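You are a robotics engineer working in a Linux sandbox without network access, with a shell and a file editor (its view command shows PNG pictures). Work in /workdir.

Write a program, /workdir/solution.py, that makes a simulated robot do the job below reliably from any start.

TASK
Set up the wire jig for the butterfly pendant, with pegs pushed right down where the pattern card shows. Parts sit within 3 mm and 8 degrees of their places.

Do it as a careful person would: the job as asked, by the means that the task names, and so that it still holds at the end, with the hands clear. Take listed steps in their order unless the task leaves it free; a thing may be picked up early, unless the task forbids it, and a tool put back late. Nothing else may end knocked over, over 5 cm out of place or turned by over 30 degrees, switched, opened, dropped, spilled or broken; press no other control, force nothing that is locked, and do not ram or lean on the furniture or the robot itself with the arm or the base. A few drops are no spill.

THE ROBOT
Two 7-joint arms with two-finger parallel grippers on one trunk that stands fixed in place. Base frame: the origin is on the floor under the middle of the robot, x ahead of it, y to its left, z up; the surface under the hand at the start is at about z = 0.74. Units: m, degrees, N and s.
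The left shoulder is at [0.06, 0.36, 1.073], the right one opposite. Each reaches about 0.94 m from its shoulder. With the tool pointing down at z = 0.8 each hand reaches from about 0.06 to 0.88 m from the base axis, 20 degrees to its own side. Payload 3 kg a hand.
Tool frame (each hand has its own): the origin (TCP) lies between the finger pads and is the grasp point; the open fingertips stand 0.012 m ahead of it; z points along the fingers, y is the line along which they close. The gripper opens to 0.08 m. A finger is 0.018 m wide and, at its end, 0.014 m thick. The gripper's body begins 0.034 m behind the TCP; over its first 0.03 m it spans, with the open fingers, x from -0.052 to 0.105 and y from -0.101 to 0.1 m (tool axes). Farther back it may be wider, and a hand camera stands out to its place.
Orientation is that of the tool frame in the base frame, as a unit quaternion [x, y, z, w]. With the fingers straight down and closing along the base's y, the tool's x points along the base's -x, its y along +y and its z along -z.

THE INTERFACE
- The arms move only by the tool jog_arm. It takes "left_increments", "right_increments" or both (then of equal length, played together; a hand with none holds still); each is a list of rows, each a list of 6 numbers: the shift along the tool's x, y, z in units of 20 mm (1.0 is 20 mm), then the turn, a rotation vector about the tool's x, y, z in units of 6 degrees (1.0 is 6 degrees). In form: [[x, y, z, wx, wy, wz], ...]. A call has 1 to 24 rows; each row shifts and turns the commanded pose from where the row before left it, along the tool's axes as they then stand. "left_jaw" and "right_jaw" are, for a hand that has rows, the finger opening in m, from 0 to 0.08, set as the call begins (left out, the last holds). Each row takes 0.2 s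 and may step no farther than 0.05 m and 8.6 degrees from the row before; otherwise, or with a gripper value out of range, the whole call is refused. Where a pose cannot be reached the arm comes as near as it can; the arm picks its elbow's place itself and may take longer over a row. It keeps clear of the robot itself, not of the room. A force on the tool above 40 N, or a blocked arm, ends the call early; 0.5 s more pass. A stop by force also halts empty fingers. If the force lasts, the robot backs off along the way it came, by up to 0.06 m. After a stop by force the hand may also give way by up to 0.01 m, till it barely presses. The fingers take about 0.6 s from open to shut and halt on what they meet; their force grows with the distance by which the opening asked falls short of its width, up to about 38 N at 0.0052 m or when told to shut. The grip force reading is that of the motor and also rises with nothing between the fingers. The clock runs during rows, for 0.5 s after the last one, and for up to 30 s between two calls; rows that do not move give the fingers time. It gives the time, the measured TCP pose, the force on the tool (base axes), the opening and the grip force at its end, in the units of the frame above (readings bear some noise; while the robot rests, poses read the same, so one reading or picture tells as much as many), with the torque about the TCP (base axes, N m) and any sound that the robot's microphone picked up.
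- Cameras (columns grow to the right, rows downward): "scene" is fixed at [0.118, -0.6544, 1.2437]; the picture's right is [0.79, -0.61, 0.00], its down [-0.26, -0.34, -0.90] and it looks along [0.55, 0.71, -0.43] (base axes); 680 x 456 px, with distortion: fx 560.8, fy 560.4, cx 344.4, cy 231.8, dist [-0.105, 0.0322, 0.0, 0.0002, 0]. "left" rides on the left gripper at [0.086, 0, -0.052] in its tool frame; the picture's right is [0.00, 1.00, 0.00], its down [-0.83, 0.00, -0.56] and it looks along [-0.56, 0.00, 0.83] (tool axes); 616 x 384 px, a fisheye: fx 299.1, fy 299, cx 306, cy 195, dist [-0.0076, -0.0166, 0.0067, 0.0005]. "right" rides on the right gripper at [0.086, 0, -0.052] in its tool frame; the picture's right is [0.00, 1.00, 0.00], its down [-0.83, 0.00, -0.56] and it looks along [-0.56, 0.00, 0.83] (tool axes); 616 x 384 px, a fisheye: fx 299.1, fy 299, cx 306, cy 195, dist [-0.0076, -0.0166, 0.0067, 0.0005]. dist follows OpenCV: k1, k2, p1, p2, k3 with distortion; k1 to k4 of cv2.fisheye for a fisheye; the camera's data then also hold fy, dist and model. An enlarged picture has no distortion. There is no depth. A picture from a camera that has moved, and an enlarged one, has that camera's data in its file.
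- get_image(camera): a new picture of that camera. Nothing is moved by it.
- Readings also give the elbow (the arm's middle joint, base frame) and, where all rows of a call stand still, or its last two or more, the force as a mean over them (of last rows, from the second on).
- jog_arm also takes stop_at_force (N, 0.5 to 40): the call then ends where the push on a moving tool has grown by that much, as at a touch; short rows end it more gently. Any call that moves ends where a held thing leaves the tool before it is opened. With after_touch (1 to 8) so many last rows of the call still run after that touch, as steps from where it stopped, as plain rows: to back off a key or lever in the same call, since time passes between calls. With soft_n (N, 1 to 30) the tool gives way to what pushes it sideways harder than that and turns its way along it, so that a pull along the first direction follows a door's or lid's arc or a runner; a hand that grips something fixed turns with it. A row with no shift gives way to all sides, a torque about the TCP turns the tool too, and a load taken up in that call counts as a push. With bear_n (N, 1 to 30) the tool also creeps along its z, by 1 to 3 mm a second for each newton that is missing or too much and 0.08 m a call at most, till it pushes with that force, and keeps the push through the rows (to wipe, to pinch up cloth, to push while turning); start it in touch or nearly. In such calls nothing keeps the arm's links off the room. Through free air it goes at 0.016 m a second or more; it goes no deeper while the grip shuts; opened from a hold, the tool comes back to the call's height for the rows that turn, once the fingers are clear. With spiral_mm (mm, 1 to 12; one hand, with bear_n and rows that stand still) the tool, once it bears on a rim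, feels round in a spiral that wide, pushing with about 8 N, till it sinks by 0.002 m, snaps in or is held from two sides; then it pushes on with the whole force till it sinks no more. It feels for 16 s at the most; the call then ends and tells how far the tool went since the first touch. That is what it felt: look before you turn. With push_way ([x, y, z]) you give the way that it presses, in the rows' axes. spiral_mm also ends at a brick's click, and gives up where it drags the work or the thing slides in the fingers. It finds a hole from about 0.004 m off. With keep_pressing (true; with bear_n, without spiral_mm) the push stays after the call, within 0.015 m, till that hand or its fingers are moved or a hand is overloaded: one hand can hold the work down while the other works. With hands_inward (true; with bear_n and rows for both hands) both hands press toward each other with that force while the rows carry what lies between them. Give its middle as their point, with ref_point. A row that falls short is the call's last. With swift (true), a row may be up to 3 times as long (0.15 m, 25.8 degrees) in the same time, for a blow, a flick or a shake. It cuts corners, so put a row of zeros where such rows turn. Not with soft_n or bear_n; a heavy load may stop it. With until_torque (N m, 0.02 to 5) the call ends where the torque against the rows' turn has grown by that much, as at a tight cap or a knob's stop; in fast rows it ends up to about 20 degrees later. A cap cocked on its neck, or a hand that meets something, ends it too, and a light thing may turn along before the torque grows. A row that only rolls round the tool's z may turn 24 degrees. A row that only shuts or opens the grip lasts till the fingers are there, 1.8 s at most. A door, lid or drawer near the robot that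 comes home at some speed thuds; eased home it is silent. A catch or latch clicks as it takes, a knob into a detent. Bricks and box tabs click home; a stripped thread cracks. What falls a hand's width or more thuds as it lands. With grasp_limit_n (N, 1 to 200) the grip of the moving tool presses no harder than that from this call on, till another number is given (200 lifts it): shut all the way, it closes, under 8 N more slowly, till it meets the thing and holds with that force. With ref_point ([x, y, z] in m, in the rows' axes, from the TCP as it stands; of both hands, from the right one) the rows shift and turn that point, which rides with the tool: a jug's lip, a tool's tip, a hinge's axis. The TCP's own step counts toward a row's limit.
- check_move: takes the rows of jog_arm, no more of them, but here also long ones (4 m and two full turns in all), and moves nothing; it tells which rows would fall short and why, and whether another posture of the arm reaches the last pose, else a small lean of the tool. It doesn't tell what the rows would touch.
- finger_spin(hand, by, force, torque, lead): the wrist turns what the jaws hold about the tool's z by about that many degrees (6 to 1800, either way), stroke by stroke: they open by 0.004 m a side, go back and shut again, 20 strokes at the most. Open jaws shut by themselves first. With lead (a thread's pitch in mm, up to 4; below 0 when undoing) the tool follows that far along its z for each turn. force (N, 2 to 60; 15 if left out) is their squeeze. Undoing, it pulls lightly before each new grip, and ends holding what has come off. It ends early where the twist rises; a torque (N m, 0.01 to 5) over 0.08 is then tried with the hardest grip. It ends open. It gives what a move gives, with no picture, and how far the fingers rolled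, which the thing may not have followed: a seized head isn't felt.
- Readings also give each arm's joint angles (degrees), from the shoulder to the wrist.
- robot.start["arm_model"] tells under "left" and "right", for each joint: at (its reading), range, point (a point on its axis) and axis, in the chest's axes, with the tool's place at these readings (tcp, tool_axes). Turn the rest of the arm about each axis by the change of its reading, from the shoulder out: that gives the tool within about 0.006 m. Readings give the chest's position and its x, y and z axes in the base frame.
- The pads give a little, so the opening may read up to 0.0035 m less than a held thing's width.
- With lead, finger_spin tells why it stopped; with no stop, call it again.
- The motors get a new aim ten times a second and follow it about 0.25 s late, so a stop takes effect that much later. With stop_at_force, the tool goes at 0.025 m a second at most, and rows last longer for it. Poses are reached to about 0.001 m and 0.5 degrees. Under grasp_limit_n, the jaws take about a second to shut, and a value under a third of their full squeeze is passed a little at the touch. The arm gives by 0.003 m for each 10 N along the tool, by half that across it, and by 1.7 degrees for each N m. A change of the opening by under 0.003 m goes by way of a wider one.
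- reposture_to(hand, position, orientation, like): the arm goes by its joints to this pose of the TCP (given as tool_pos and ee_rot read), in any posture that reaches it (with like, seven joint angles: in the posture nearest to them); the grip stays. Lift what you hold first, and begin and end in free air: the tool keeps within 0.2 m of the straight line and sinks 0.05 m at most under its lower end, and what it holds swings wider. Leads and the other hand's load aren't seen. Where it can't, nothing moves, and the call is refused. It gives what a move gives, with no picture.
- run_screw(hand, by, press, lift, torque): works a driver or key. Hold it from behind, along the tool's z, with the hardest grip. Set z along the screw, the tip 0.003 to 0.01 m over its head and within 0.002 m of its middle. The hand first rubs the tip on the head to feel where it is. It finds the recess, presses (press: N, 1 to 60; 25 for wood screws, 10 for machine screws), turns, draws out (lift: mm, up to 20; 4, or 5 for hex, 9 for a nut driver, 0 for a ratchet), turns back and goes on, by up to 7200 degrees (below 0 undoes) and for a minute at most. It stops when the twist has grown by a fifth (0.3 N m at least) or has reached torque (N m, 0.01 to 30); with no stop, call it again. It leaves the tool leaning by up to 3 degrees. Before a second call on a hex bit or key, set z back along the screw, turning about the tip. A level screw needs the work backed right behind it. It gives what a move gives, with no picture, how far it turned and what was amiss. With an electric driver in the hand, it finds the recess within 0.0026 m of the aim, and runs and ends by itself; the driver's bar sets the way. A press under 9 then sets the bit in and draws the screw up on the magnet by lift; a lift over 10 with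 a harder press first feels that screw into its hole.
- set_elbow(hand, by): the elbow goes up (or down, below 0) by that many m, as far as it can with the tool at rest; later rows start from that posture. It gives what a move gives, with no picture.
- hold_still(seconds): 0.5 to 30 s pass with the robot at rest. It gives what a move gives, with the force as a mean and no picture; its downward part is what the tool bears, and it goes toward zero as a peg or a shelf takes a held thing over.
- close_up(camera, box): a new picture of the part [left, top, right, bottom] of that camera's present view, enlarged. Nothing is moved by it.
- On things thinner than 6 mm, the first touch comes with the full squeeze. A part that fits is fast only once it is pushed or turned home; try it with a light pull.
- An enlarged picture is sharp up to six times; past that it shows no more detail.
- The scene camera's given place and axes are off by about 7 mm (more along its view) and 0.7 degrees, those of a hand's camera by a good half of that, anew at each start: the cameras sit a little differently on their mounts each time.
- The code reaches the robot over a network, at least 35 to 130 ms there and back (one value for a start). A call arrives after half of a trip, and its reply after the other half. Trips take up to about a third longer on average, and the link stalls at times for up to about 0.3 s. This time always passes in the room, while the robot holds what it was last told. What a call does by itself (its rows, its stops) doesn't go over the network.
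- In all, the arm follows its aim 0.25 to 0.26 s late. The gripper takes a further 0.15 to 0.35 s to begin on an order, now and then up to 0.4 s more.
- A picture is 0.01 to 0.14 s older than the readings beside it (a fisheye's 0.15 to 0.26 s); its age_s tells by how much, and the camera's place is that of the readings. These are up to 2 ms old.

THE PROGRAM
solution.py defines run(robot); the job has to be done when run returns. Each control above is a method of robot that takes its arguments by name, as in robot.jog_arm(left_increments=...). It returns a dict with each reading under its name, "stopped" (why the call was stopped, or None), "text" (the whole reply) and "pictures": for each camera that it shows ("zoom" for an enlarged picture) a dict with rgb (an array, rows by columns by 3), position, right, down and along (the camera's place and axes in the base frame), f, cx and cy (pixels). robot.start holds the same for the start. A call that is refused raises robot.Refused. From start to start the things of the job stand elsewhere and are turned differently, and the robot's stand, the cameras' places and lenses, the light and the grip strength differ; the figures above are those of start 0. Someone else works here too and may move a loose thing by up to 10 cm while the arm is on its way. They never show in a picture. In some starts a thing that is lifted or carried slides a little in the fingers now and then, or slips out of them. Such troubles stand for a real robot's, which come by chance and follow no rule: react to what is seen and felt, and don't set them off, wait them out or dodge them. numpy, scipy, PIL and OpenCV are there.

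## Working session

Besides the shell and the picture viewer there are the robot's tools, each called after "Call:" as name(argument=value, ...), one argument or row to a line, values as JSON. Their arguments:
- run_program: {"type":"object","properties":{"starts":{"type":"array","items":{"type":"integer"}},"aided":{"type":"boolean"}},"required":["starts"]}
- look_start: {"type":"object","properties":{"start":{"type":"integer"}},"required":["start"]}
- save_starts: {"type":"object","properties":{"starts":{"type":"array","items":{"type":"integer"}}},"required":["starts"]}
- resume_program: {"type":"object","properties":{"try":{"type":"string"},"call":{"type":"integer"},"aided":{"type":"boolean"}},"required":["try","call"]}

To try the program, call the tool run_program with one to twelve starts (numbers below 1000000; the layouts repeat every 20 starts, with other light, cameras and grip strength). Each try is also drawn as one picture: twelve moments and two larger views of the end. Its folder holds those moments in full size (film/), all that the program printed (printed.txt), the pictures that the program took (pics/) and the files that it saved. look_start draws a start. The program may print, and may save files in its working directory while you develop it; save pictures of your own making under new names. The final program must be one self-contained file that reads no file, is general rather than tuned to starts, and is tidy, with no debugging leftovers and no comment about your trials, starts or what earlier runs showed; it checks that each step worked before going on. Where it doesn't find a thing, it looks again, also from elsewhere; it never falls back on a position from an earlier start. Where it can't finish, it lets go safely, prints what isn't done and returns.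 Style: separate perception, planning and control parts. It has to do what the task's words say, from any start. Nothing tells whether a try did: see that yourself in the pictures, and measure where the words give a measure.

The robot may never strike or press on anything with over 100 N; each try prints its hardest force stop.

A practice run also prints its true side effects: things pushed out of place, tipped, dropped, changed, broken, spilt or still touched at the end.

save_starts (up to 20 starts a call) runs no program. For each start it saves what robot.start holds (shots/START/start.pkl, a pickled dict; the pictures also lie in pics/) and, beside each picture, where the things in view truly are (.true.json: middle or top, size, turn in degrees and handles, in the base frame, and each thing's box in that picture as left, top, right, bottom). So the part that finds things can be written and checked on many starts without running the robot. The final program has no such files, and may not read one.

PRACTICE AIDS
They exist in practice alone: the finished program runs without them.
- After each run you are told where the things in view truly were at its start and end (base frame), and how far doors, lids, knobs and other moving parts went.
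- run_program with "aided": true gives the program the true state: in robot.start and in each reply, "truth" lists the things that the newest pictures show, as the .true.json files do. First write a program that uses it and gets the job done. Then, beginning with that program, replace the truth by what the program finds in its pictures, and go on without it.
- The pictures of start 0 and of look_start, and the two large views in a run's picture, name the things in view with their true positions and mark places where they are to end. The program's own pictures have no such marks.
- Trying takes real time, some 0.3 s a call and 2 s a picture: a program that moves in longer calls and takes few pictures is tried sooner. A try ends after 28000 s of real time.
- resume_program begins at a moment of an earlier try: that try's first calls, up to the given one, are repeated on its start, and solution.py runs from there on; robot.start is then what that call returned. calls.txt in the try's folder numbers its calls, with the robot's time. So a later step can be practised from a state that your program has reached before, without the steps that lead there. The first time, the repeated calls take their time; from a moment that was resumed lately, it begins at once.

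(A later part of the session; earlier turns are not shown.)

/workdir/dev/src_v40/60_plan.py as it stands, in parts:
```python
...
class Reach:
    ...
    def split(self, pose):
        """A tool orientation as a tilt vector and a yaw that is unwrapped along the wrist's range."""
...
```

Call:
run_program(
  starts=[5000,5021,5042,5063,5086,5107,5129,5151,5176,5198,5204,5225],
)

```text
start 5000: the program ran to its end; ended at 545 s after 315 calls; force stops 0; side effects: none; picture: runs/040_start5000/film.png
truly, at the start (base frame, m): wire jig plate middle [0.583, 0.028, 0.748], turned -79.0 degrees; blue jig peg middle [0.619, 0.388, 0.749], turned 179.0 degrees; gold jig peg middle [0.677, 0.326, 0.761], turned 89.0 degrees; red jig peg middle [0.676, 0.278, 0.761], turned 89.0 degrees; black jig peg middle [0.736, 0.406, 0.746], turned 43.0 degrees; black jig peg middle [0.716, 0.179, 0.746], turned 176.0 degrees; black jig peg middle [0.643, -0.332, 0.746], turned 120.0 degrees; red jig peg middle [0.665, -0.135, 0.761], turned 87.0 degrees; blue jig peg middle [0.663, -0.183, 0.761], turned 87.0 degrees; red jig peg middle [0.661, -0.231, 0.761], turned 87.0 degrees; black jig peg middle [0.726, -0.051, 0.746], turned 60.0 degrees; gold jig peg middle [0.733, -0.294, 0.755], turned 151.0 degrees; green jig peg middle [0.675, 0.23, 0.761], turned 89.0 degrees; green jig peg middle [0.627, 0.231, 0.761], turned 89.0 degrees; pale peg block middle [0.676, 0.278, 0.749], turned -91.0 degrees; butterfly pattern card middle [0.897, 0.038, 0.873], turned -95.0 degrees
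truly, at the end (base frame, m): wire jig plate middle [0.583, 0.028, 0.748], turned -79.0 degrees; blue jig peg middle [0.541, 0.056, 0.759], turned 62.0 degrees; gold jig peg middle [0.608, 0.088, 0.759], turned 89.0 degrees; red jig peg middle [0.6, 0.032, 0.759], turned 59.0 degrees; black jig peg middle [0.59, -0.008, 0.759], turned -56.0 degrees; black jig peg middle [0.64, 0.02, 0.759], turned 134.0 degrees; black jig peg middle [0.576, 0.063, 0.759], turned -61.0 degrees; red jig peg middle [0.53, 0.018, 0.759], turned 103.0 degrees; blue jig peg middle [0.555, -0.015, 0.759], turned 57.0 degrees; red jig peg middle [0.565, 0.024, 0.759], turned 103.0 degrees; black jig peg middle [0.633, 0.056, 0.759], turned -134.0 degrees; gold jig peg middle [0.629, -0.019, 0.759], turned 180.0 degrees; pale peg block middle [0.676, 0.277, 0.749], turned -91.0 degrees; green jig peg middle [0.627, 0.231, 0.761], turned 89.0 degrees; green jig peg middle [0.675, 0.23, 0.761], turned 89.0 degrees; dark peg block middle [0.663, -0.183, 0.749], turned -93.0 degrees
gold peg set in B8
gold peg set in B2
red peg set in C5
red peg set in G5
blue peg set in F7
red peg set in E5
black peg set in D7
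blue peg set in F3
black peg set in A6
black peg set in A4
black peg set in D3
The jig is set up.

start 5021: the program ran to its end; ended at 561 s after 324 calls; force stops 0; side effects: none; picture: runs/040_start5021/film.png
truly, at the start (base frame, m): wire jig plate middle [0.587, -0.024, 0.748], turned 57.0 degrees; blue jig peg middle [0.64, 0.254, 0.761], turned 89.0 degrees; gold jig peg middle [0.688, 0.253, 0.761], turned 89.0 degrees; red jig peg middle [0.687, 0.205, 0.761], turned 89.0 degrees; black jig peg middle [0.736, 0.253, 0.761], turned 89.0 degrees; black jig peg middle [0.747, 0.016, 0.746], turned -155.0 degrees; black jig peg middle [0.637, -0.431, 0.746], turned -17.0 degrees; red jig peg middle [0.622, -0.181, 0.755], turned -176.0 degrees; blue jig peg middle [0.656, -0.292, 0.761], turned 92.0 degrees; red jig peg middle [0.657, -0.34, 0.761], turned 92.0 degrees; black jig peg middle [0.719, -0.182, 0.746], turned 94.0 degrees; gold jig peg middle [0.705, -0.338, 0.761], turned 92.0 degrees; green jig peg middle [0.639, 0.158, 0.761], turned 89.0 degrees; green jig peg middle [0.687, 0.157, 0.761], turned 89.0 degrees; pale peg block middle [0.687, 0.205, 0.749], turned -91.0 degrees; green jig peg middle [0.606, -0.245, 0.761], turned 92.0 degrees
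truly, at the end (base frame, m): wire jig plate middle [0.587, -0.024, 0.748], turned 57.0 degrees; blue jig peg middle [0.637, -0.013, 0.759], turned 59.0 degrees; gold jig peg middle [0.586, 0.041, 0.759], turned 90.0 degrees; red jig peg middle [0.572, -0.013, 0.759], turned 74.0 degrees; black jig peg middle [0.551, 0.021, 0.759], turned 89.0 degrees; black jig peg middle [0.567, -0.054, 0.759], turned 100.0 degrees; black jig peg middle [0.532, -0.009, 0.759], turned 179.0 degrees; red jig peg middle [0.632, -0.053, 0.759], turned -160.0 degrees; blue jig peg middle [0.597, -0.074, 0.759], turned 122.0 degrees; red jig peg middle [0.602, -0.033, 0.759], turned 62.0 degrees; black jig peg middle [0.607, 0.007, 0.759], turned 87.0 degrees; gold jig peg middle [0.527, -0.049, 0.759], turned 121.0 degrees; dark peg block middle [0.656, -0.292, 0.749], turned -88.0 degrees; green jig peg middle [0.606, -0.245, 0.761], turned 92.0 degrees; pale peg block middle [0.688, 0.206, 0.749], turned -91.0 degrees; green jig peg middle [0.639, 0.158, 0.761], turned 89.0 degrees
red peg set in G5
blue peg set in F7
gold peg set in B8
black peg set in A6
red peg set in C5
blue peg set in F3
gold peg set in B2
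red peg set in E5
Taking stock again: a black peg is not where it was
black peg set in D3
black peg set in D7
black peg set in A4
The jig is set up.

start 5042: the program ran to its end; ended at 474 s after 289 calls; force stops 0; side effects: none; picture: runs/040_start5042/film.png
truly, at the start (base frame, m): wire jig plate middle [0.641, 0.046, 0.748], turned 57.0 degrees; blue jig peg middle [0.731, 0.454, 0.755], turned -141.0 degrees; gold jig peg middle [0.663, 0.322, 0.761], turned 82.0 degrees; red jig peg middle [0.656, 0.274, 0.761], turned 82.0 degrees; black jig peg middle [0.72, 0.386, 0.746], turned -121.0 degrees; black jig peg middle [0.698, 0.22, 0.761], turned 82.0 degrees; black jig peg middle [0.689, -0.312, 0.746], turned -121.0 degrees; red jig peg middle [0.67, -0.142, 0.761], turned 90.0 degrees; blue jig peg middle [0.67, -0.19, 0.761], turned 90.0 degrees; red jig peg middle [0.67, -0.238, 0.761], turned 90.0 degrees; black jig peg middle [0.718, -0.142, 0.761], turned 90.0 degrees; gold jig peg middle [0.75, -0.299, 0.755], turned 56.0 degrees; green jig peg middle [0.603, 0.233, 0.761], turned 82.0 degrees; green jig peg middle [0.65, 0.227, 0.761], turned 82.0 degrees; pale peg block middle [0.656, 0.274, 0.749], turned -98.0 degrees; green jig peg middle [0.622, -0.142, 0.761], turned 90.0 degrees
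truly, at the end (base frame, m): wire jig plate middle [0.64, 0.046, 0.748], turned 57.0 degrees; blue jig peg middle [0.69, 0.057, 0.759], turned 173.0 degrees; gold jig peg middle [0.639, 0.112, 0.759], turned 23.0 degrees; red jig peg middle [0.625, 0.056, 0.759], turned 69.0 degrees; black jig peg middle [0.585, 0.06, 0.759], turned -69.0 degrees; black jig peg middle [0.66, 0.077, 0.759], turned 38.0 degrees; black jig peg middle [0.605, 0.091, 0.759], turned -77.0 degrees; red jig peg middle [0.686, 0.017, 0.759], turned 90.0 degrees; blue jig peg middle [0.652, -0.004, 0.759], turned 92.0 degrees; red jig peg middle [0.655, 0.036, 0.759], turned 60.0 degrees; black jig peg middle [0.621, 0.016, 0.759], turned 106.0 degrees; gold jig peg middle [0.581, 0.02, 0.759], turned 86.0 degrees; pale peg block middle [0.656, 0.274, 0.749], turned -98.0 degrees; green jig peg middle [0.603, 0.233, 0.761], turned 82.0 degrees; green jig peg middle [0.65, 0.227, 0.761], turned 82.0 degrees; dark peg block middle [0.67, -0.189, 0.749], turned -90.0 degrees
blue peg set in F7
gold peg set in B2
gold peg set in B8
red peg set in C5
red peg set in G5
black peg set in D3
blue peg set in F3
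red peg set in E5
black peg set in A4
black peg set in A6
black peg set in D7
The jig is set up.

start 5063: the program ran to its end; ended at 632 s after 356 calls; force stops 0; side effects: none; picture: runs/040_start5063/film.png
truly, at the start (base frame, m): wire jig plate middle [0.526, -0.042, 0.748], turned -5.0 degrees; blue jig peg middle [0.523, 0.22, 0.755], turned -83.0 degrees; gold jig peg middle [0.812, 0.251, 0.755], turned 45.0 degrees; red jig peg middle [0.67, 0.24, 0.761], turned 90.0 degrees; black jig peg middle [0.711, 0.381, 0.746], turned 178.0 degrees; black jig peg middle [0.675, 0.149, 0.746], turned 160.0 degrees; black jig peg middle [0.516, -0.186, 0.746], turned -91.0 degrees; red jig peg middle [0.67, -0.192, 0.761], turned 90.0 degrees; blue jig peg middle [0.67, -0.24, 0.761], turned 90.0 degrees; red jig peg middle [0.67, -0.288, 0.761], turned 90.0 degrees; black jig peg middle [0.691, -0.072, 0.746], turned -84.0 degrees; gold jig peg middle [0.771, -0.282, 0.752], turned -90.0 degrees; green jig peg middle [0.622, -0.192, 0.761], turned 90.0 degrees; dark peg block middle [0.67, -0.24, 0.749], turned -90.0 degrees; green jig peg middle [0.622, 0.192, 0.761], turned 90.0 degrees; green jig peg middle [0.67, 0.192, 0.761], turned 90.0 degrees
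truly, at the end (base frame, m): wire jig plate middle [0.526, -0.042, 0.748], turned -5.0 degrees; blue jig peg middle [0.487, -0.074, 0.759], turned -112.0 degrees; gold jig peg middle [0.475, -0.002, 0.759], turned 14.0 degrees; red jig peg middle [0.527, -0.024, 0.759], turned 60.0 degrees; black jig peg middle [0.562, -0.044, 0.759], turned -56.0 degrees; black jig peg middle [0.548, 0.01, 0.759], turned -134.0 degrees; black jig peg middle [0.49, -0.038, 0.759], turned -149.0 degrees; red jig peg middle [0.521, -0.096, 0.759], turned 90.0 degrees; blue jig peg middle [0.559, -0.08, 0.759], turned 120.0 degrees; red jig peg middle [0.524, -0.06, 0.759], turned 127.0 degrees; black jig peg middle [0.513, 0.014, 0.759], turned -104.0 degrees; gold jig peg middle [0.583, -0.01, 0.759], turned -43.0 degrees; pale peg block middle [0.67, 0.24, 0.749], turned -90.0 degrees; dark peg block middle [0.669, -0.239, 0.749], turned -90.0 degrees; green jig peg middle [0.622, 0.192, 0.761], turned 90.0 degrees; green jig peg middle [0.622, -0.191, 0.761], turned 90.0 degrees
gold peg set in B2
blue peg set in F3
red peg set in C5
red peg set in G5
blue peg set in F7
red peg set in E5
black peg set in D7
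Taking stock again: stopped in row 11 (left hand): the held thing left the tool; the commanded pose is now the measured one
black peg set in A6
black peg set in A4
black peg set in D3
gold peg set in B8
The jig is set up.

start 5086: the program ran to its end; ended at 809 s after 438 calls; force stops 0; side effects: none; picture: runs/040_start5086/film.png
truly, at the start (base frame, m): wire jig plate middle [0.635, 0.073, 0.748], turned 35.0 degrees; blue jig peg middle [0.535, 0.404, 0.755], turned -29.0 degrees; gold jig peg middle [0.725, 0.436, 0.755], turned 154.0 degrees; red jig peg middle [0.667, 0.292, 0.761], turned 88.0 degrees; black jig peg middle [0.717, 0.338, 0.761], turned 88.0 degrees; black jig peg middle [0.75, 0.241, 0.746], turned 175.0 degrees; black jig peg middle [0.55, -0.274, 0.746], turned 108.0 degrees; red jig peg middle [0.786, -0.202, 0.755], turned 123.0 degrees; blue jig peg middle [0.679, -0.202, 0.761], turned 99.0 degrees; red jig peg middle [0.686, -0.249, 0.761], turned 99.0 degrees; black jig peg middle [0.652, -0.091, 0.746], turned -10.0 degrees; gold jig peg middle [0.734, -0.242, 0.761], turned 99.0 degrees; green jig peg middle [0.618, 0.246, 0.761], turned 88.0 degrees; green jig peg middle [0.666, 0.244, 0.761], turned 88.0 degrees; green jig peg middle [0.625, -0.161, 0.761], turned 99.0 degrees; pale peg block middle [0.667, 0.292, 0.749], turned -92.0 degrees
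truly, at the end (base frame, m): wire jig plate middle [0.635, 0.073, 0.748], turned 35.0 degrees; blue jig peg middle [0.685, 0.064, 0.759], turned -59.0 degrees; gold jig peg middle [0.658, 0.134, 0.759], turned 140.0 degrees; red jig peg middle [0.625, 0.088, 0.759], turned 58.0 degrees; black jig peg middle [0.665, 0.094, 0.759], turned 13.0 degrees; black jig peg middle [0.605, 0.052, 0.759], turned -122.0 degrees; black jig peg middle [0.59, 0.107, 0.759], turned 164.0 degrees; red jig peg middle [0.666, 0.029, 0.759], turned 154.0 degrees; blue jig peg middle [0.627, 0.023, 0.759], turned 113.0 degrees; red jig peg middle [0.646, 0.058, 0.759], turned 172.0 degrees; black jig peg middle [0.619, 0.128, 0.759], turned -136.0 degrees; gold jig peg middle [0.57, 0.071, 0.759], turned 128.0 degrees; green jig peg middle [0.617, 0.245, 0.761], turned 88.0 degrees; pale peg block middle [0.667, 0.291, 0.749], turned -92.0 degrees; green jig peg middle [0.665, 0.244, 0.761], turned 88.0 degrees; dark peg block middle [0.679, -0.202, 0.749], turned -82.0 degrees
gold peg set in B8
blue peg set in F7
red peg set in G5
red peg set in C5
blue peg set in F3
gold peg set in B2
red peg set in E5
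Taking stock again: a black peg is not where it was
Taking stock again: a black peg is not where it was
black peg set in A6
black peg set in A4
black peg set in D7
Taking stock again: a black peg is not where it was
black peg set in D3
The jig is set up.

start 5107: the program ran to its end; ended at 534 s after 306 calls; force stops 0; side effects: none; picture: runs/040_start5107/film.png
truly, at the start (base frame, m): wire jig plate middle [0.574, 0.174, 0.748], turned 12.0 degrees; blue jig peg middle [0.61, 0.513, 0.755], turned -116.0 degrees; gold jig peg middle [0.67, 0.438, 0.761], turned 90.0 degrees; red jig peg middle [0.67, 0.39, 0.761], turned 90.0 degrees; black jig peg middle [0.743, 0.533, 0.746], turned -79.0 degrees; black jig peg middle [0.721, 0.239, 0.746], turned 84.0 degrees; black jig peg middle [0.622, -0.138, 0.761], turned 90.0 degrees; red jig peg middle [0.67, -0.042, 0.761], turned 90.0 degrees; blue jig peg middle [0.67, -0.09, 0.761], turned 90.0 degrees; red jig peg middle [0.679, -0.246, 0.755], turned -70.0 degrees; black jig peg middle [0.683, 0.028, 0.746], turned 58.0 degrees; gold jig peg middle [0.718, -0.138, 0.761], turned 90.0 degrees; green jig peg middle [0.622, -0.042, 0.761], turned 90.0 degrees; green jig peg middle [0.622, 0.342, 0.761], turned 90.0 degrees; dark peg block middle [0.67, -0.09, 0.749], turned -90.0 degrees; green jig peg middle [0.67, 0.342, 0.761], turned 90.0 degrees
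truly, at the end (base frame, m): wire jig plate middle [0.574, 0.176, 0.748], turned 12.0 degrees; blue jig peg middle [0.616, 0.147, 0.759], turned -161.0 degrees; gold jig peg middle [0.62, 0.222, 0.759], turned 44.0 degrees; red jig peg middle [0.57, 0.193, 0.759], turned 75.0 degrees; black jig peg middle [0.61, 0.183, 0.759], turned -15.0 degrees; black jig peg middle [0.539, 0.168, 0.759], turned -17.0 degrees; black jig peg middle [0.545, 0.224, 0.759], turned 121.0 degrees; red jig peg middle [0.578, 0.158, 0.759], turned 179.0 degrees; blue jig peg middle [0.546, 0.132, 0.759], turned 89.0 degrees; red jig peg middle [0.586, 0.122, 0.759], turned -36.0 degrees; black jig peg middle [0.58, 0.232, 0.759], turned -105.0 degrees; gold jig peg middle [0.514, 0.2, 0.759], turned 121.0 degrees; green jig peg middle [0.622, 0.342, 0.761], turned 90.0 degrees; green jig peg middle [0.67, 0.342, 0.761], turned 90.0 degrees; pale peg block middle [0.67, 0.39, 0.749], turned -90.0 degrees; teal beaded t-shirt middle [0.876, 0.501, 0.774], its own corners (two of the hem, then the upper outer ends) [[0.955, 0.509, 0.741], [0.884, 0.497, 0.741], [0.827, 0.599, 0.741], [0.93, 0.426, 0.741]], the middle of its top edge [0.789, 0.525, 0.748], 20% lying open
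blue peg set in F7
red peg set in G5
gold peg set in B8
red peg set in C5
red peg set in E5
blue peg set in F3
black peg set in A4
gold peg set in B2
black peg set in D7
black peg set in D3
black peg set in A6
The jig is set up.

start 5129: the program ran to its end; ended at 748 s after 412 calls; force stops 0; side effects: none; picture: runs/040_start5129/film.png
truly, at the start (base frame, m): wire jig plate middle [0.527, 0.05, 0.748], turned 167.0 degrees; blue jig peg middle [0.605, 0.391, 0.749], turned 175.0 degrees; gold jig peg middle [0.644, 0.43, 0.755], turned 171.0 degrees; red jig peg middle [0.658, 0.331, 0.761], turned -13.0 degrees; black jig peg middle [0.779, 0.327, 0.746], turned 20.0 degrees; black jig peg middle [0.751, 0.247, 0.746], turned -4.0 degrees; black jig peg middle [0.553, -0.258, 0.746], turned -90.0 degrees; red jig peg middle [0.738, -0.077, 0.755], turned -113.0 degrees; blue jig peg middle [0.649, -0.188, 0.761], turned 91.0 degrees; red jig peg middle [0.65, -0.236, 0.761], turned 91.0 degrees; black jig peg middle [0.677, -0.046, 0.746], turned -130.0 degrees; gold jig peg middle [0.713, -0.288, 0.752], turned 0.0 degrees; green jig peg middle [0.601, -0.141, 0.761], turned 91.0 degrees; dark peg block middle [0.65, -0.188, 0.749], turned -89.0 degrees; green jig peg middle [0.601, 0.24, 0.761], turned 84.0 degrees; green jig peg middle [0.648, 0.236, 0.761], turned 84.0 degrees
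truly, at the end (base frame, m): wire jig plate middle [0.527, 0.05, 0.748], turned 167.0 degrees; blue jig peg middle [0.57, 0.077, 0.759], turned -80.0 degrees; gold jig peg middle [0.467, 0.027, 0.759], turned 126.0 degrees; red jig peg middle [0.539, 0.103, 0.759], turned -43.0 degrees; black jig peg middle [0.497, 0.001, 0.759], turned -106.0 degrees; black jig peg middle [0.532, -0.007, 0.759], turned -45.0 degrees; black jig peg middle [0.492, 0.058, 0.759], turned 159.0 degrees; red jig peg middle [0.531, 0.068, 0.759], turned -175.0 degrees; blue jig peg middle [0.5, 0.093, 0.759], turned 105.0 degrees; red jig peg middle [0.523, 0.032, 0.759], turned 120.0 degrees; black jig peg middle [0.562, 0.042, 0.759], turned -45.0 degrees; gold jig peg middle [0.571, 0.003, 0.759], turned -176.0 degrees; pale peg block middle [0.653, 0.283, 0.749], turned -96.0 degrees; green jig peg middle [0.601, 0.24, 0.761], turned 84.0 degrees; green jig peg middle [0.648, 0.236, 0.761], turned 84.0 degrees; dark peg block middle [0.649, -0.188, 0.749], turned -89.0 degrees
gold peg set in B8
Taking stock again: a red peg is not where it was
red peg set in G5
blue peg set in F7
red peg set in C5
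blue peg set in F3
black peg set in A4
black peg set in A6
red peg set in E5
black peg set in D3
black peg set in D7
gold peg set in B2
The jig is set up.

start 5151: the program ran to its end; ended at 623 s after 353 calls; force stops 0; side effects: none; picture: runs/040_start5151/film.png
truly, at the start (base frame, m): wire jig plate middle [0.555, 0.08, 0.748], turned -172.0 degrees; blue jig peg middle [0.651, 0.474, 0.755], turned -113.0 degrees; gold jig peg middle [0.556, 0.306, 0.755], turned -174.0 degrees; red jig peg middle [0.66, 0.292, 0.761], turned 91.0 degrees; black jig peg middle [0.786, 0.368, 0.746], turned 58.0 degrees; black jig peg middle [0.753, 0.105, 0.746], turned -76.0 degrees; black jig peg middle [0.507, -0.179, 0.746], turned -150.0 degrees; red jig peg middle [0.635, -0.068, 0.755], turned -168.0 degrees; blue jig peg middle [0.67, -0.19, 0.761], turned 90.0 degrees; red jig peg middle [0.67, -0.238, 0.761], turned 90.0 degrees; black jig peg middle [0.772, -0.148, 0.746], turned 85.0 degrees; gold jig peg middle [0.746, -0.288, 0.755], turned 129.0 degrees; green jig peg middle [0.613, 0.243, 0.761], turned 91.0 degrees; green jig peg middle [0.661, 0.244, 0.761], turned 91.0 degrees; pale peg block middle [0.66, 0.292, 0.749], turned -89.0 degrees; green jig peg middle [0.622, -0.142, 0.761], turned 90.0 degrees
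truly, at the end (base frame, m): wire jig plate middle [0.554, 0.08, 0.748], turned -173.0 degrees; blue jig peg middle [0.585, 0.12, 0.759], turned -159.0 degrees; gold jig peg middle [0.612, 0.051, 0.759], turned 157.0 degrees; red jig peg middle [0.556, 0.062, 0.759], turned 61.0 degrees; black jig peg middle [0.579, 0.029, 0.759], turned -34.0 degrees; black jig peg middle [0.518, 0.075, 0.759], turned 10.0 degrees; black jig peg middle [0.542, 0.024, 0.759], turned -75.0 degrees; red jig peg middle [0.547, 0.133, 0.759], turned -169.0 degrees; blue jig peg middle [0.513, 0.111, 0.759], turned 105.0 degrees; red jig peg middle [0.551, 0.097, 0.759], turned 151.0 degrees; black jig peg middle [0.59, 0.085, 0.759], turned -99.0 degrees; gold jig peg middle [0.505, 0.037, 0.759], turned -156.0 degrees; pale peg block middle [0.66, 0.292, 0.749], turned -89.0 degrees; green jig peg middle [0.613, 0.243, 0.761], turned 91.0 degrees; green jig peg middle [0.661, 0.244, 0.761], turned 91.0 degrees; dark peg block middle [0.67, -0.191, 0.749], turned -90.0 degrees
blue peg set in F3
gold peg set in B2
red peg set in G5
gold peg set in B8
red peg set in C5
blue peg set in F7
red peg set in E5
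black peg set in A4
black peg set in D3
black peg set in A6
black peg set in D7
The jig is set up.

start 5176: the program ran to its end; ended at 887 s after 474 calls; force stops 0; side effects: none; picture: runs/040_start5176/film.png
truly, at the start (base frame, m): wire jig plate middle [0.599, 0.095, 0.748], turned 36.0 degrees; blue jig peg middle [0.593, 0.276, 0.755], turned -41.0 degrees; gold jig peg middle [0.702, 0.474, 0.755], turned 16.0 degrees; red jig peg middle [0.708, 0.325, 0.761], turned 89.0 degrees; black jig peg middle [0.789, 0.363, 0.746], turned -179.0 degrees; black jig peg middle [0.785, 0.249, 0.746], turned 112.0 degrees; black jig peg middle [0.681, -0.223, 0.746], turned -69.0 degrees; red jig peg middle [0.72, -0.092, 0.761], turned 90.0 degrees; blue jig peg middle [0.72, -0.14, 0.761], turned 90.0 degrees; red jig peg middle [0.766, -0.27, 0.755], turned -93.0 degrees; black jig peg middle [0.782, -0.032, 0.746], turned 12.0 degrees; gold jig peg middle [0.823, -0.18, 0.752], turned 91.0 degrees; green jig peg middle [0.659, 0.278, 0.761], turned 89.0 degrees; green jig peg middle [0.707, 0.277, 0.761], turned 89.0 degrees; pale peg block middle [0.708, 0.325, 0.749], turned -91.0 degrees; green jig peg middle [0.672, -0.092, 0.761], turned 90.0 degrees
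truly, at the end (base frame, m): wire jig plate middle [0.599, 0.095, 0.748], turned 36.0 degrees; blue jig peg middle [0.649, 0.087, 0.759], turned 10.0 degrees; gold jig peg middle [0.622, 0.156, 0.759], turned -15.0 degrees; red jig peg middle [0.588, 0.11, 0.759], turned 58.0 degrees; black jig peg middle [0.628, 0.116, 0.759], turned -155.0 degrees; black jig peg middle [0.582, 0.149, 0.759], turned -92.0 degrees; black jig peg middle [0.569, 0.074, 0.759], turned -116.0 degrees; red jig peg middle [0.61, 0.08, 0.759], turned 149.0 degrees; blue jig peg middle [0.591, 0.045, 0.759], turned 120.0 degrees; red jig peg middle [0.631, 0.051, 0.759], turned -66.0 degrees; black jig peg middle [0.553, 0.128, 0.759], turned -73.0 degrees; gold jig peg middle [0.534, 0.092, 0.759], turned -153.0 degrees; green jig peg middle [0.659, 0.278, 0.761], turned 89.0 degrees; pale peg block middle [0.708, 0.325, 0.749], turned -91.0 degrees; green jig peg middle [0.707, 0.277, 0.761], turned 89.0 degrees; dark peg block middle [0.72, -0.14, 0.749], turned -90.0 degrees
gold peg set in B8
Taking stock again: a blue peg is not where it was
red peg set in G5
red peg set in C5
red peg set in E5
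blue peg set in F3
blue peg set in F7
black peg set in A6
black peg set in A4
gold peg set in B2
Taking stock again: a black peg is not where it was
black peg set in D3
black peg set in D7
The jig is set up.

start 5198: the program ran to its end; ended at 713 s after 375 calls; force stops 0; side effects: none; picture: runs/040_start5198/film.png
truly, at the start (base frame, m): wire jig plate middle [0.627, 0.123, 0.748], turned -4.0 degrees; blue jig peg middle [0.619, 0.33, 0.755], turned -91.0 degrees; gold jig peg middle [0.788, 0.436, 0.755], turned 46.0 degrees; red jig peg middle [0.787, 0.336, 0.761], turned 91.0 degrees; black jig peg middle [0.833, 0.385, 0.761], turned 91.0 degrees; black jig peg middle [0.806, 0.149, 0.746], turned 95.0 degrees; black jig peg middle [0.668, -0.139, 0.746], turned -38.0 degrees; red jig peg middle [0.779, 0.054, 0.755], turned 106.0 degrees; blue jig peg middle [0.779, -0.143, 0.761], turned 92.0 degrees; red jig peg middle [0.858, -0.25, 0.755], turned -10.0 degrees; black jig peg middle [0.804, -0.009, 0.746], turned 5.0 degrees; gold jig peg middle [0.837, -0.293, 0.755], turned -159.0 degrees; green jig peg middle [0.74, 0.287, 0.761], turned 91.0 degrees; green jig peg middle [0.729, -0.096, 0.761], turned 92.0 degrees; green jig peg middle [0.788, 0.288, 0.761], turned 91.0 degrees; dark peg block middle [0.779, -0.143, 0.749], turned -88.0 degrees
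truly, at the end (base frame, m): wire jig plate middle [0.627, 0.123, 0.748], turned -5.0 degrees; blue jig peg middle [0.589, 0.09, 0.759], turned -121.0 degrees; gold jig peg middle [0.576, 0.164, 0.759], turned -29.0 degrees; red jig peg middle [0.625, 0.105, 0.759], turned 136.0 degrees; black jig peg middle [0.591, 0.126, 0.759], turned 46.0 degrees; black jig peg middle [0.662, 0.12, 0.759], turned -30.0 degrees; black jig peg middle [0.649, 0.175, 0.759], turned 27.0 degrees; red jig peg middle [0.629, 0.141, 0.759], turned 106.0 degrees; blue jig peg middle [0.66, 0.085, 0.759], turned 93.0 degrees; red jig peg middle [0.622, 0.069, 0.759], turned -25.0 degrees; black jig peg middle [0.613, 0.178, 0.759], turned -106.0 degrees; gold jig peg middle [0.684, 0.155, 0.759], turned 69.0 degrees; green jig peg middle [0.74, 0.287, 0.761], turned 91.0 degrees; pale peg block middle [0.787, 0.336, 0.749], turned -89.0 degrees; green jig peg middle [0.788, 0.288, 0.761], turned 91.0 degrees; dark peg block middle [0.779, -0.143, 0.749], turned -88.0 degrees
gold peg set in B2
blue peg set in F3
red peg set in C5
red peg set in G5
Taking stock again: a gold peg is not where it was
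red peg set in E5
blue peg set in F7
black peg set in D7
black peg set in A4
black peg set in A6
gold peg set in B8
black peg set in D3
The jig is set up.

start 5204: the program ran to its end; ended at 575 s after 326 calls; force stops 0; side effects: none; picture: runs/040_start5204/film.png
truly, at the start (base frame, m): wire jig plate middle [0.77, 0.0, 0.748], turned -90.0 degrees; blue jig peg middle [0.65, 0.231, 0.755], turned -120.0 degrees; gold jig peg middle [0.765, 0.379, 0.755], turned 160.0 degrees; red jig peg middle [0.78, 0.241, 0.761], turned 88.0 degrees; black jig peg middle [0.829, 0.287, 0.761], turned 88.0 degrees; black jig peg middle [0.835, 0.134, 0.746], turned -148.0 degrees; black jig peg middle [0.739, -0.391, 0.746], turned 57.0 degrees; red jig peg middle [0.77, -0.192, 0.761], turned 90.0 degrees; blue jig peg middle [0.77, -0.24, 0.761], turned 90.0 degrees; red jig peg middle [0.77, -0.288, 0.761], turned 90.0 degrees; black jig peg middle [0.787, -0.143, 0.746], turned 98.0 degrees; gold jig peg middle [0.879, -0.259, 0.755], turned -131.0 degrees; green jig peg middle [0.731, 0.194, 0.761], turned 88.0 degrees; green jig peg middle [0.722, -0.192, 0.761], turned 90.0 degrees; green jig peg middle [0.779, 0.193, 0.761], turned 88.0 degrees; dark peg block middle [0.77, -0.24, 0.749], turned -90.0 degrees
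truly, at the end (base frame, m): wire jig plate middle [0.77, 0.0, 0.748], turned -90.0 degrees; blue jig peg middle [0.734, 0.036, 0.759], turned -135.0 degrees; gold jig peg middle [0.806, 0.054, 0.759], turned 145.0 degrees; red jig peg middle [0.716, 0.0, 0.759], turned 119.0 degrees; black jig peg middle [0.77, 0.036, 0.759], turned 73.0 degrees; black jig peg middle [0.77, -0.036, 0.759], turned -90.0 degrees; black jig peg middle [0.824, -0.018, 0.759], turned -135.0 degrees; red jig peg middle [0.752, 0.0, 0.759], turned 122.0 degrees; blue jig peg middle [0.734, -0.036, 0.759], turned 165.0 degrees; red jig peg middle [0.788, 0.0, 0.759], turned 120.0 degrees; black jig peg middle [0.824, 0.018, 0.759], turned -118.0 degrees; gold jig peg middle [0.806, -0.054, 0.759], turned -131.0 degrees; green jig peg middle [0.722, -0.192, 0.761], turned 90.0 degrees; green jig peg middle [0.731, 0.194, 0.761], turned 89.0 degrees; dark peg block middle [0.77, -0.24, 0.749], turned -90.0 degrees; pale peg block middle [0.78, 0.241, 0.749], turned -91.0 degrees
gold peg set in B2
blue peg set in F3
black peg set in D3
red peg set in G5
red peg set in E5
blue peg set in F7
red peg set in C5
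gold peg set in B8
black peg set in D7
black peg set in A4
black peg set in A6
The jig is set up.

start 5225: the program ran to its end; ended at 657 s after 342 calls; force stops 0; side effects: none; picture: runs/040_start5225/film.png
truly, at the start (base frame, m): wire jig plate middle [0.583, 0.084, 0.748], turned 123.0 degrees; blue jig peg middle [0.432, 0.295, 0.755], turned 9.0 degrees; gold jig peg middle [0.752, 0.478, 0.755], turned -59.0 degrees; red jig peg middle [0.68, 0.335, 0.761], turned 88.0 degrees; black jig peg middle [0.816, 0.339, 0.746], turned 28.0 degrees; black jig peg middle [0.726, 0.286, 0.761], turned 88.0 degrees; black jig peg middle [0.723, -0.286, 0.746], turned -110.0 degrees; red jig peg middle [0.67, -0.092, 0.761], turned 90.0 degrees; blue jig peg middle [0.67, -0.14, 0.761], turned 90.0 degrees; red jig peg middle [0.67, -0.188, 0.761], turned 90.0 degrees; black jig peg middle [0.767, -0.119, 0.746], turned -177.0 degrees; gold jig peg middle [0.782, -0.289, 0.755], turned -105.0 degrees; green jig peg middle [0.63, 0.289, 0.761], turned 88.0 degrees; green jig peg middle [0.678, 0.287, 0.761], turned 88.0 degrees; pale peg block middle [0.68, 0.335, 0.749], turned -92.0 degrees; dark peg block middle [0.67, -0.14, 0.749], turned -90.0 degrees
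truly, at the end (base frame, m): wire jig plate middle [0.583, 0.084, 0.748], turned 123.0 degrees; blue jig peg middle [0.594, 0.134, 0.759], turned -6.0 degrees; gold jig peg middle [0.523, 0.11, 0.759], turned -104.0 degrees; red jig peg middle [0.628, 0.114, 0.759], turned 57.0 degrees; black jig peg middle [0.602, 0.054, 0.759], turned 67.0 degrees; black jig peg middle [0.563, 0.114, 0.759], turned 88.0 degrees; black jig peg middle [0.527, 0.07, 0.759], turned -149.0 degrees; red jig peg middle [0.568, 0.074, 0.759], turned 105.0 degrees; blue jig peg middle [0.633, 0.073, 0.759], turned 104.0 degrees; red jig peg middle [0.598, 0.094, 0.759], turned 90.0 degrees; black jig peg middle [0.547, 0.04, 0.759], turned 87.0 degrees; gold jig peg middle [0.583, 0.019, 0.759], turned -106.0 degrees; green jig peg middle [0.63, 0.289, 0.761], turned 88.0 degrees; pale peg block middle [0.679, 0.335, 0.749], turned -92.0 degrees; green jig peg middle [0.678, 0.287, 0.761], turned 88.0 degrees; teal beaded t-shirt middle [0.875, 0.45, 0.772], its own corners (two of the hem, then the upper outer ends) [[0.955, 0.459, 0.741], [0.884, 0.447, 0.741], [0.827, 0.549, 0.741], [0.93, 0.376, 0.741]], the middle of its top edge [0.788, 0.475, 0.748], 20% lying open
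gold peg set in B8
blue peg set in F7
gold peg set in B2
red peg set in G5
black peg set in D7
red peg set in C5
blue peg set in F3
red peg set in E5
black peg set in A6
black peg set in D3
black peg set in A4
The jig is set up.
```

```bash
cd /workdir; ls runs/040_start5000 runs/040_start5000/film; python - <<'E'
import numpy as np
D={
5000:((.583,.028,-79),[(.541,.056),(.608,.088),(.6,.032),(.59,-.008),(.64,.02),(.576,.063),(.53,.018),(.555,-.015),(.565,.024),(.633,.056),(.629,-.019)]),
5021:((.587,-.024,57),[(.637,-.013),(.586,.041),(.572,-.013),(.551,.021),(.567,-.054),(.532,-.009),(.632,-.053),(.597,-.074),(.602,-.033),(.607,.007),(.527,-.049)]),
5042:((.64,.046,57),[(.69,.057),(.639,.112),(.625,.056),(.585,.06),(.66,.077),(.605,.091),(.686,.017),(.652,-.004),(.655,.036),(.621,.016),(.581,.02)]),
5063:((.526,-.042,-5),[(.487,-.074),(.475,-.002),(.527,-.024),(.562,-.044),(.548,.01),(.49,-.038),(.521,-.096),(.559,-.08),(.524,-.06),(.513,.014),(.583,-.01)]),
5086:((.635,.073,35),[(.685,.064),(.658,.134),(.625,.088),(.665,.094),(.605,.052),(.59,.107),(.666,.029),(.627,.023),(.646,.058),(.619,.128),(.57,.071)]),
5107:((.574,.176,12),[(.616,.147),(.62,.222),(.57,.193),(.61,.183),(.539,.168),(.545,.224),(.578,.158),(.546,.132),(.586,.122),(.58,.232),(.514,.2)]),
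5129:((.527,.05,167),[(.57,.077),(.467,.027),(.539,.103),(.497,.001),(.532,-.007),(.492,.058),(.531,.068),(.5,.093),(.523,.032),(.562,.042),(.571,.003)]),
5151:((.554,.08,-173),[(.585,.12),(.612,.051),(.556,.062),(.579,.029),(.518,.075),(.542,.024),(.547,.133),(.513,.111),(.551,.097),(.59,.085),(.505,.037)]),
5176:((.599,.095,36),[(.649,.087),(.622,.156),(.588,.11),(.628,.116),(.582,.149),(.569,.074),(.61,.08),(.591,.045),(.631,.051),(.553,.128),(.534,.092)]),
5198:((.627,.123,-5),[(.589,.09),(.576,.164),(.625,.105),(.591,.126),(.662,.12),(.649,.175),(.629,.141),(.66,.085),(.622,.069),(.613,.178),(.684,.155)]),
5204:((.77,0,-90),[(.734,.036),(.806,.054),(.716,0),(.77,.036),(.77,-.036),(.824,-.018),(.752,0),(.734,-.036),(.788,0),(.824,.018),(.806,-.054)]),
5225:((.583,.084,123),[(.594,.134),(.523,.11),(.628,.114),(.602,.054),(.563,.114),(.527,.07),(.568,.074),(.633,.073),(.598,.094),(.547,.04),(.583,.019)]),
}
col='blue gold red black black black red blue red black gold'.split()
want={'B2':'gold','B8':'gold','F3':'blue','F7':'blue','C5':'red','E5':'red','G5':'red','A4':'black','A6':'black','D3':'black','D7':'black'}
for s,((x,y,a),pts) in D.items():
    a=np.radians(a);R=np.array([[np.cos(a),-np.sin(a)],[np.sin(a),np.cos(a)]])
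    L=(np.array(pts)-[x,y])@R/0.018;c=L.round()
    got={'ABCDEFG'[int(3-r)]+str(int(k+5)):q for (k,r),q in zip(c,col)}
    print(s,got==want,'worst %.1f mm'%(np.linalg.norm(L-c,axis=1).max()*18))
E
```

```text
runs/040_start5000:
calls.txt
film
film.png
pics
printed.txt
solution.py

runs/040_start5000/film:
00_0s.png
01_28s.png
02_55s.png
03_86s.png
04_112s.png
05_142s.png
06_178s.png
07_225s.png
08_285s.png
09_356s.png
10_450s.png
11_545s.png
5000 True worst 0.9 mm
5021 True worst 1.2 mm
5042 True worst 1.4 mm
5063 True worst 1.1 mm
5086 True worst 0.9 mm
5107 True worst 1.5 mm
5129 True worst 0.7 mm
5151 True worst 1.2 mm
5176 True worst 0.9 mm
5198 True worst 1.0 mm
5204 True worst 0.0 mm
5225 True worst 1.0 mm
```

View /workdir/runs/040_start5176/film.png

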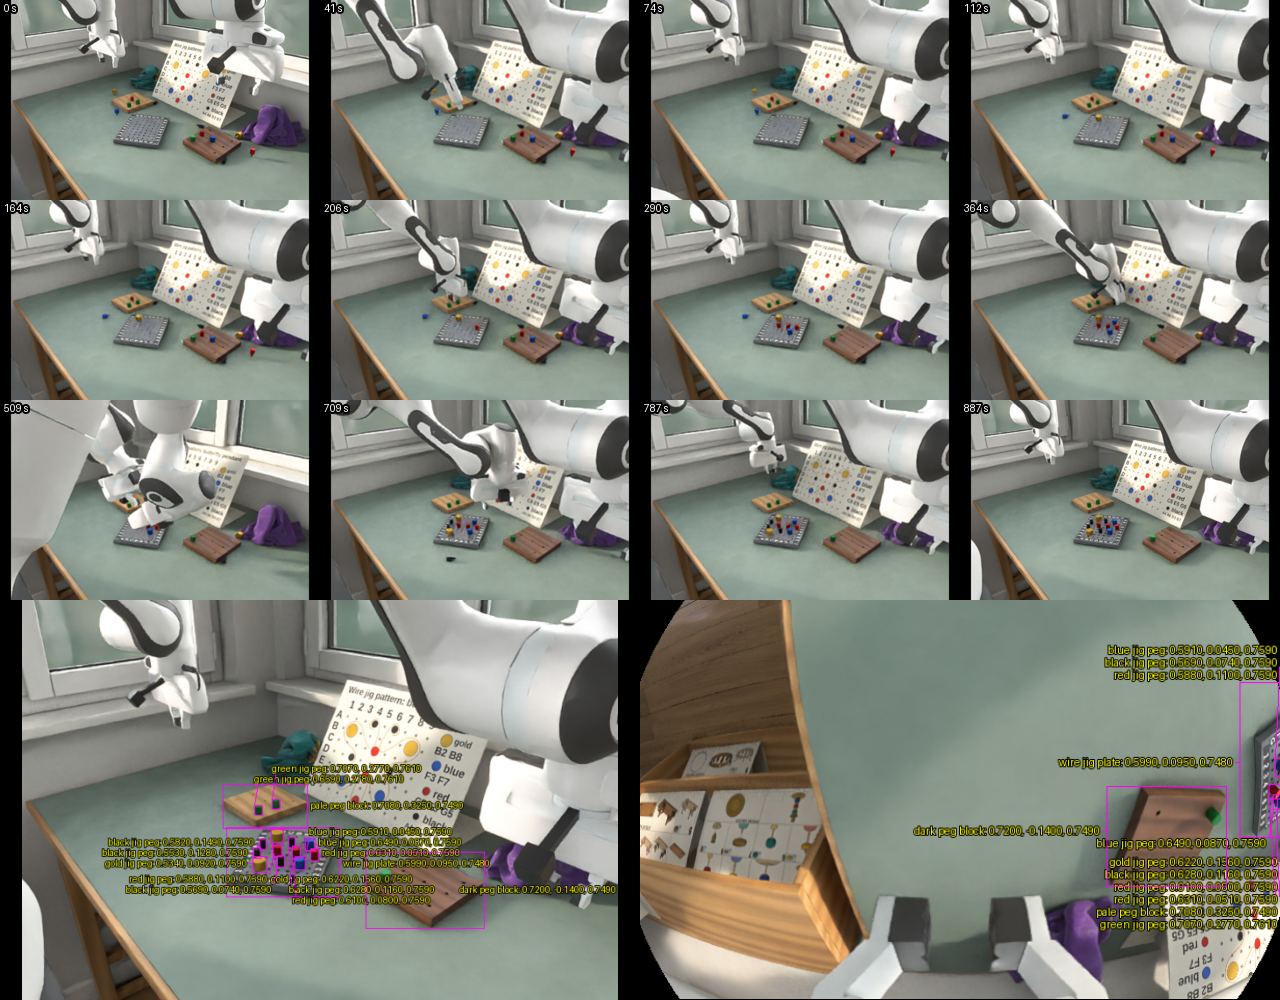

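```bash
cd /workdir && python - <<'E'
import cv2,glob,numpy as np
runs=sorted(glob.glob('runs/040_start*'))
for k in range(2):
    rows=[]
    for r in runs[6*k:6*k+6]:
        f=sorted(glob.glob(r+'/film/*.png'));pair=[]
        for g in (f[0],f[-1]):
            im=cv2.imread(g);h,w=im.shape[:2];im=cv2.resize(im[int(.25*h):,int(.12*w):int(.95*w)],(480,290),interpolation=cv2.INTER_AREA)
            cv2.putText(im,r[-4:]+' '+g.split('_')[-1][:-4],(4,18),0,0.6,(0,255,255),2);pair.append(im)
        rows.append(np.hstack(pair))
    cv2.imwrite(f'dev/ends{k}.png',np.vstack([np.hstack(rows[i:i+2]) for i in (0,2,4)]))
E
cmp solution.py runs/040_start5000/solution.py && echo same; grep -c "left the tool\|left the fingers\|slipped" runs/040_start*/printed.txt; grep -n "#" solution.py | grep -v -- "-----" | head -40
```

```text
same
runs/040_start5000/printed.txt:0
runs/040_start5021/printed.txt:0
runs/040_start5042/printed.txt:0
runs/040_start5063/printed.txt:1
runs/040_start5086/printed.txt:0
runs/040_start5107/printed.txt:0
runs/040_start5129/printed.txt:0
runs/040_start5151/printed.txt:0
runs/040_start5176/printed.txt:0
runs/040_start5198/printed.txt:0
runs/040_start5204/printed.txt:0
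runs/040_start5225/printed.txt:0
13:# Dimensions of the kit, in metres.
98:# Perception: cameras
285:# Perception: the plate, and the hand cameras' calibration on its holes
491:# Perception: the pattern card
541:# Perception: pegs
835:# Perception: peg blocks and everything else on the table
1023:# Planning: reach, clearance, viewpoints and routes
1090:# The hand without its fingers as boxes (low corner, high corner) in the tool frame.
1253:# Planning: grasps, and how each peg gets to its hole
1347:        # Held across its corners, a peg would snap round under the full force.
1503:# Control: one arm with its gripper and camera
1631:# Control: the job
1635:# What a fit raises when a picture gives it too little to go on.
1649:    # Getting about
1676:    # Taking stock
1755:    # Handling a peg
```

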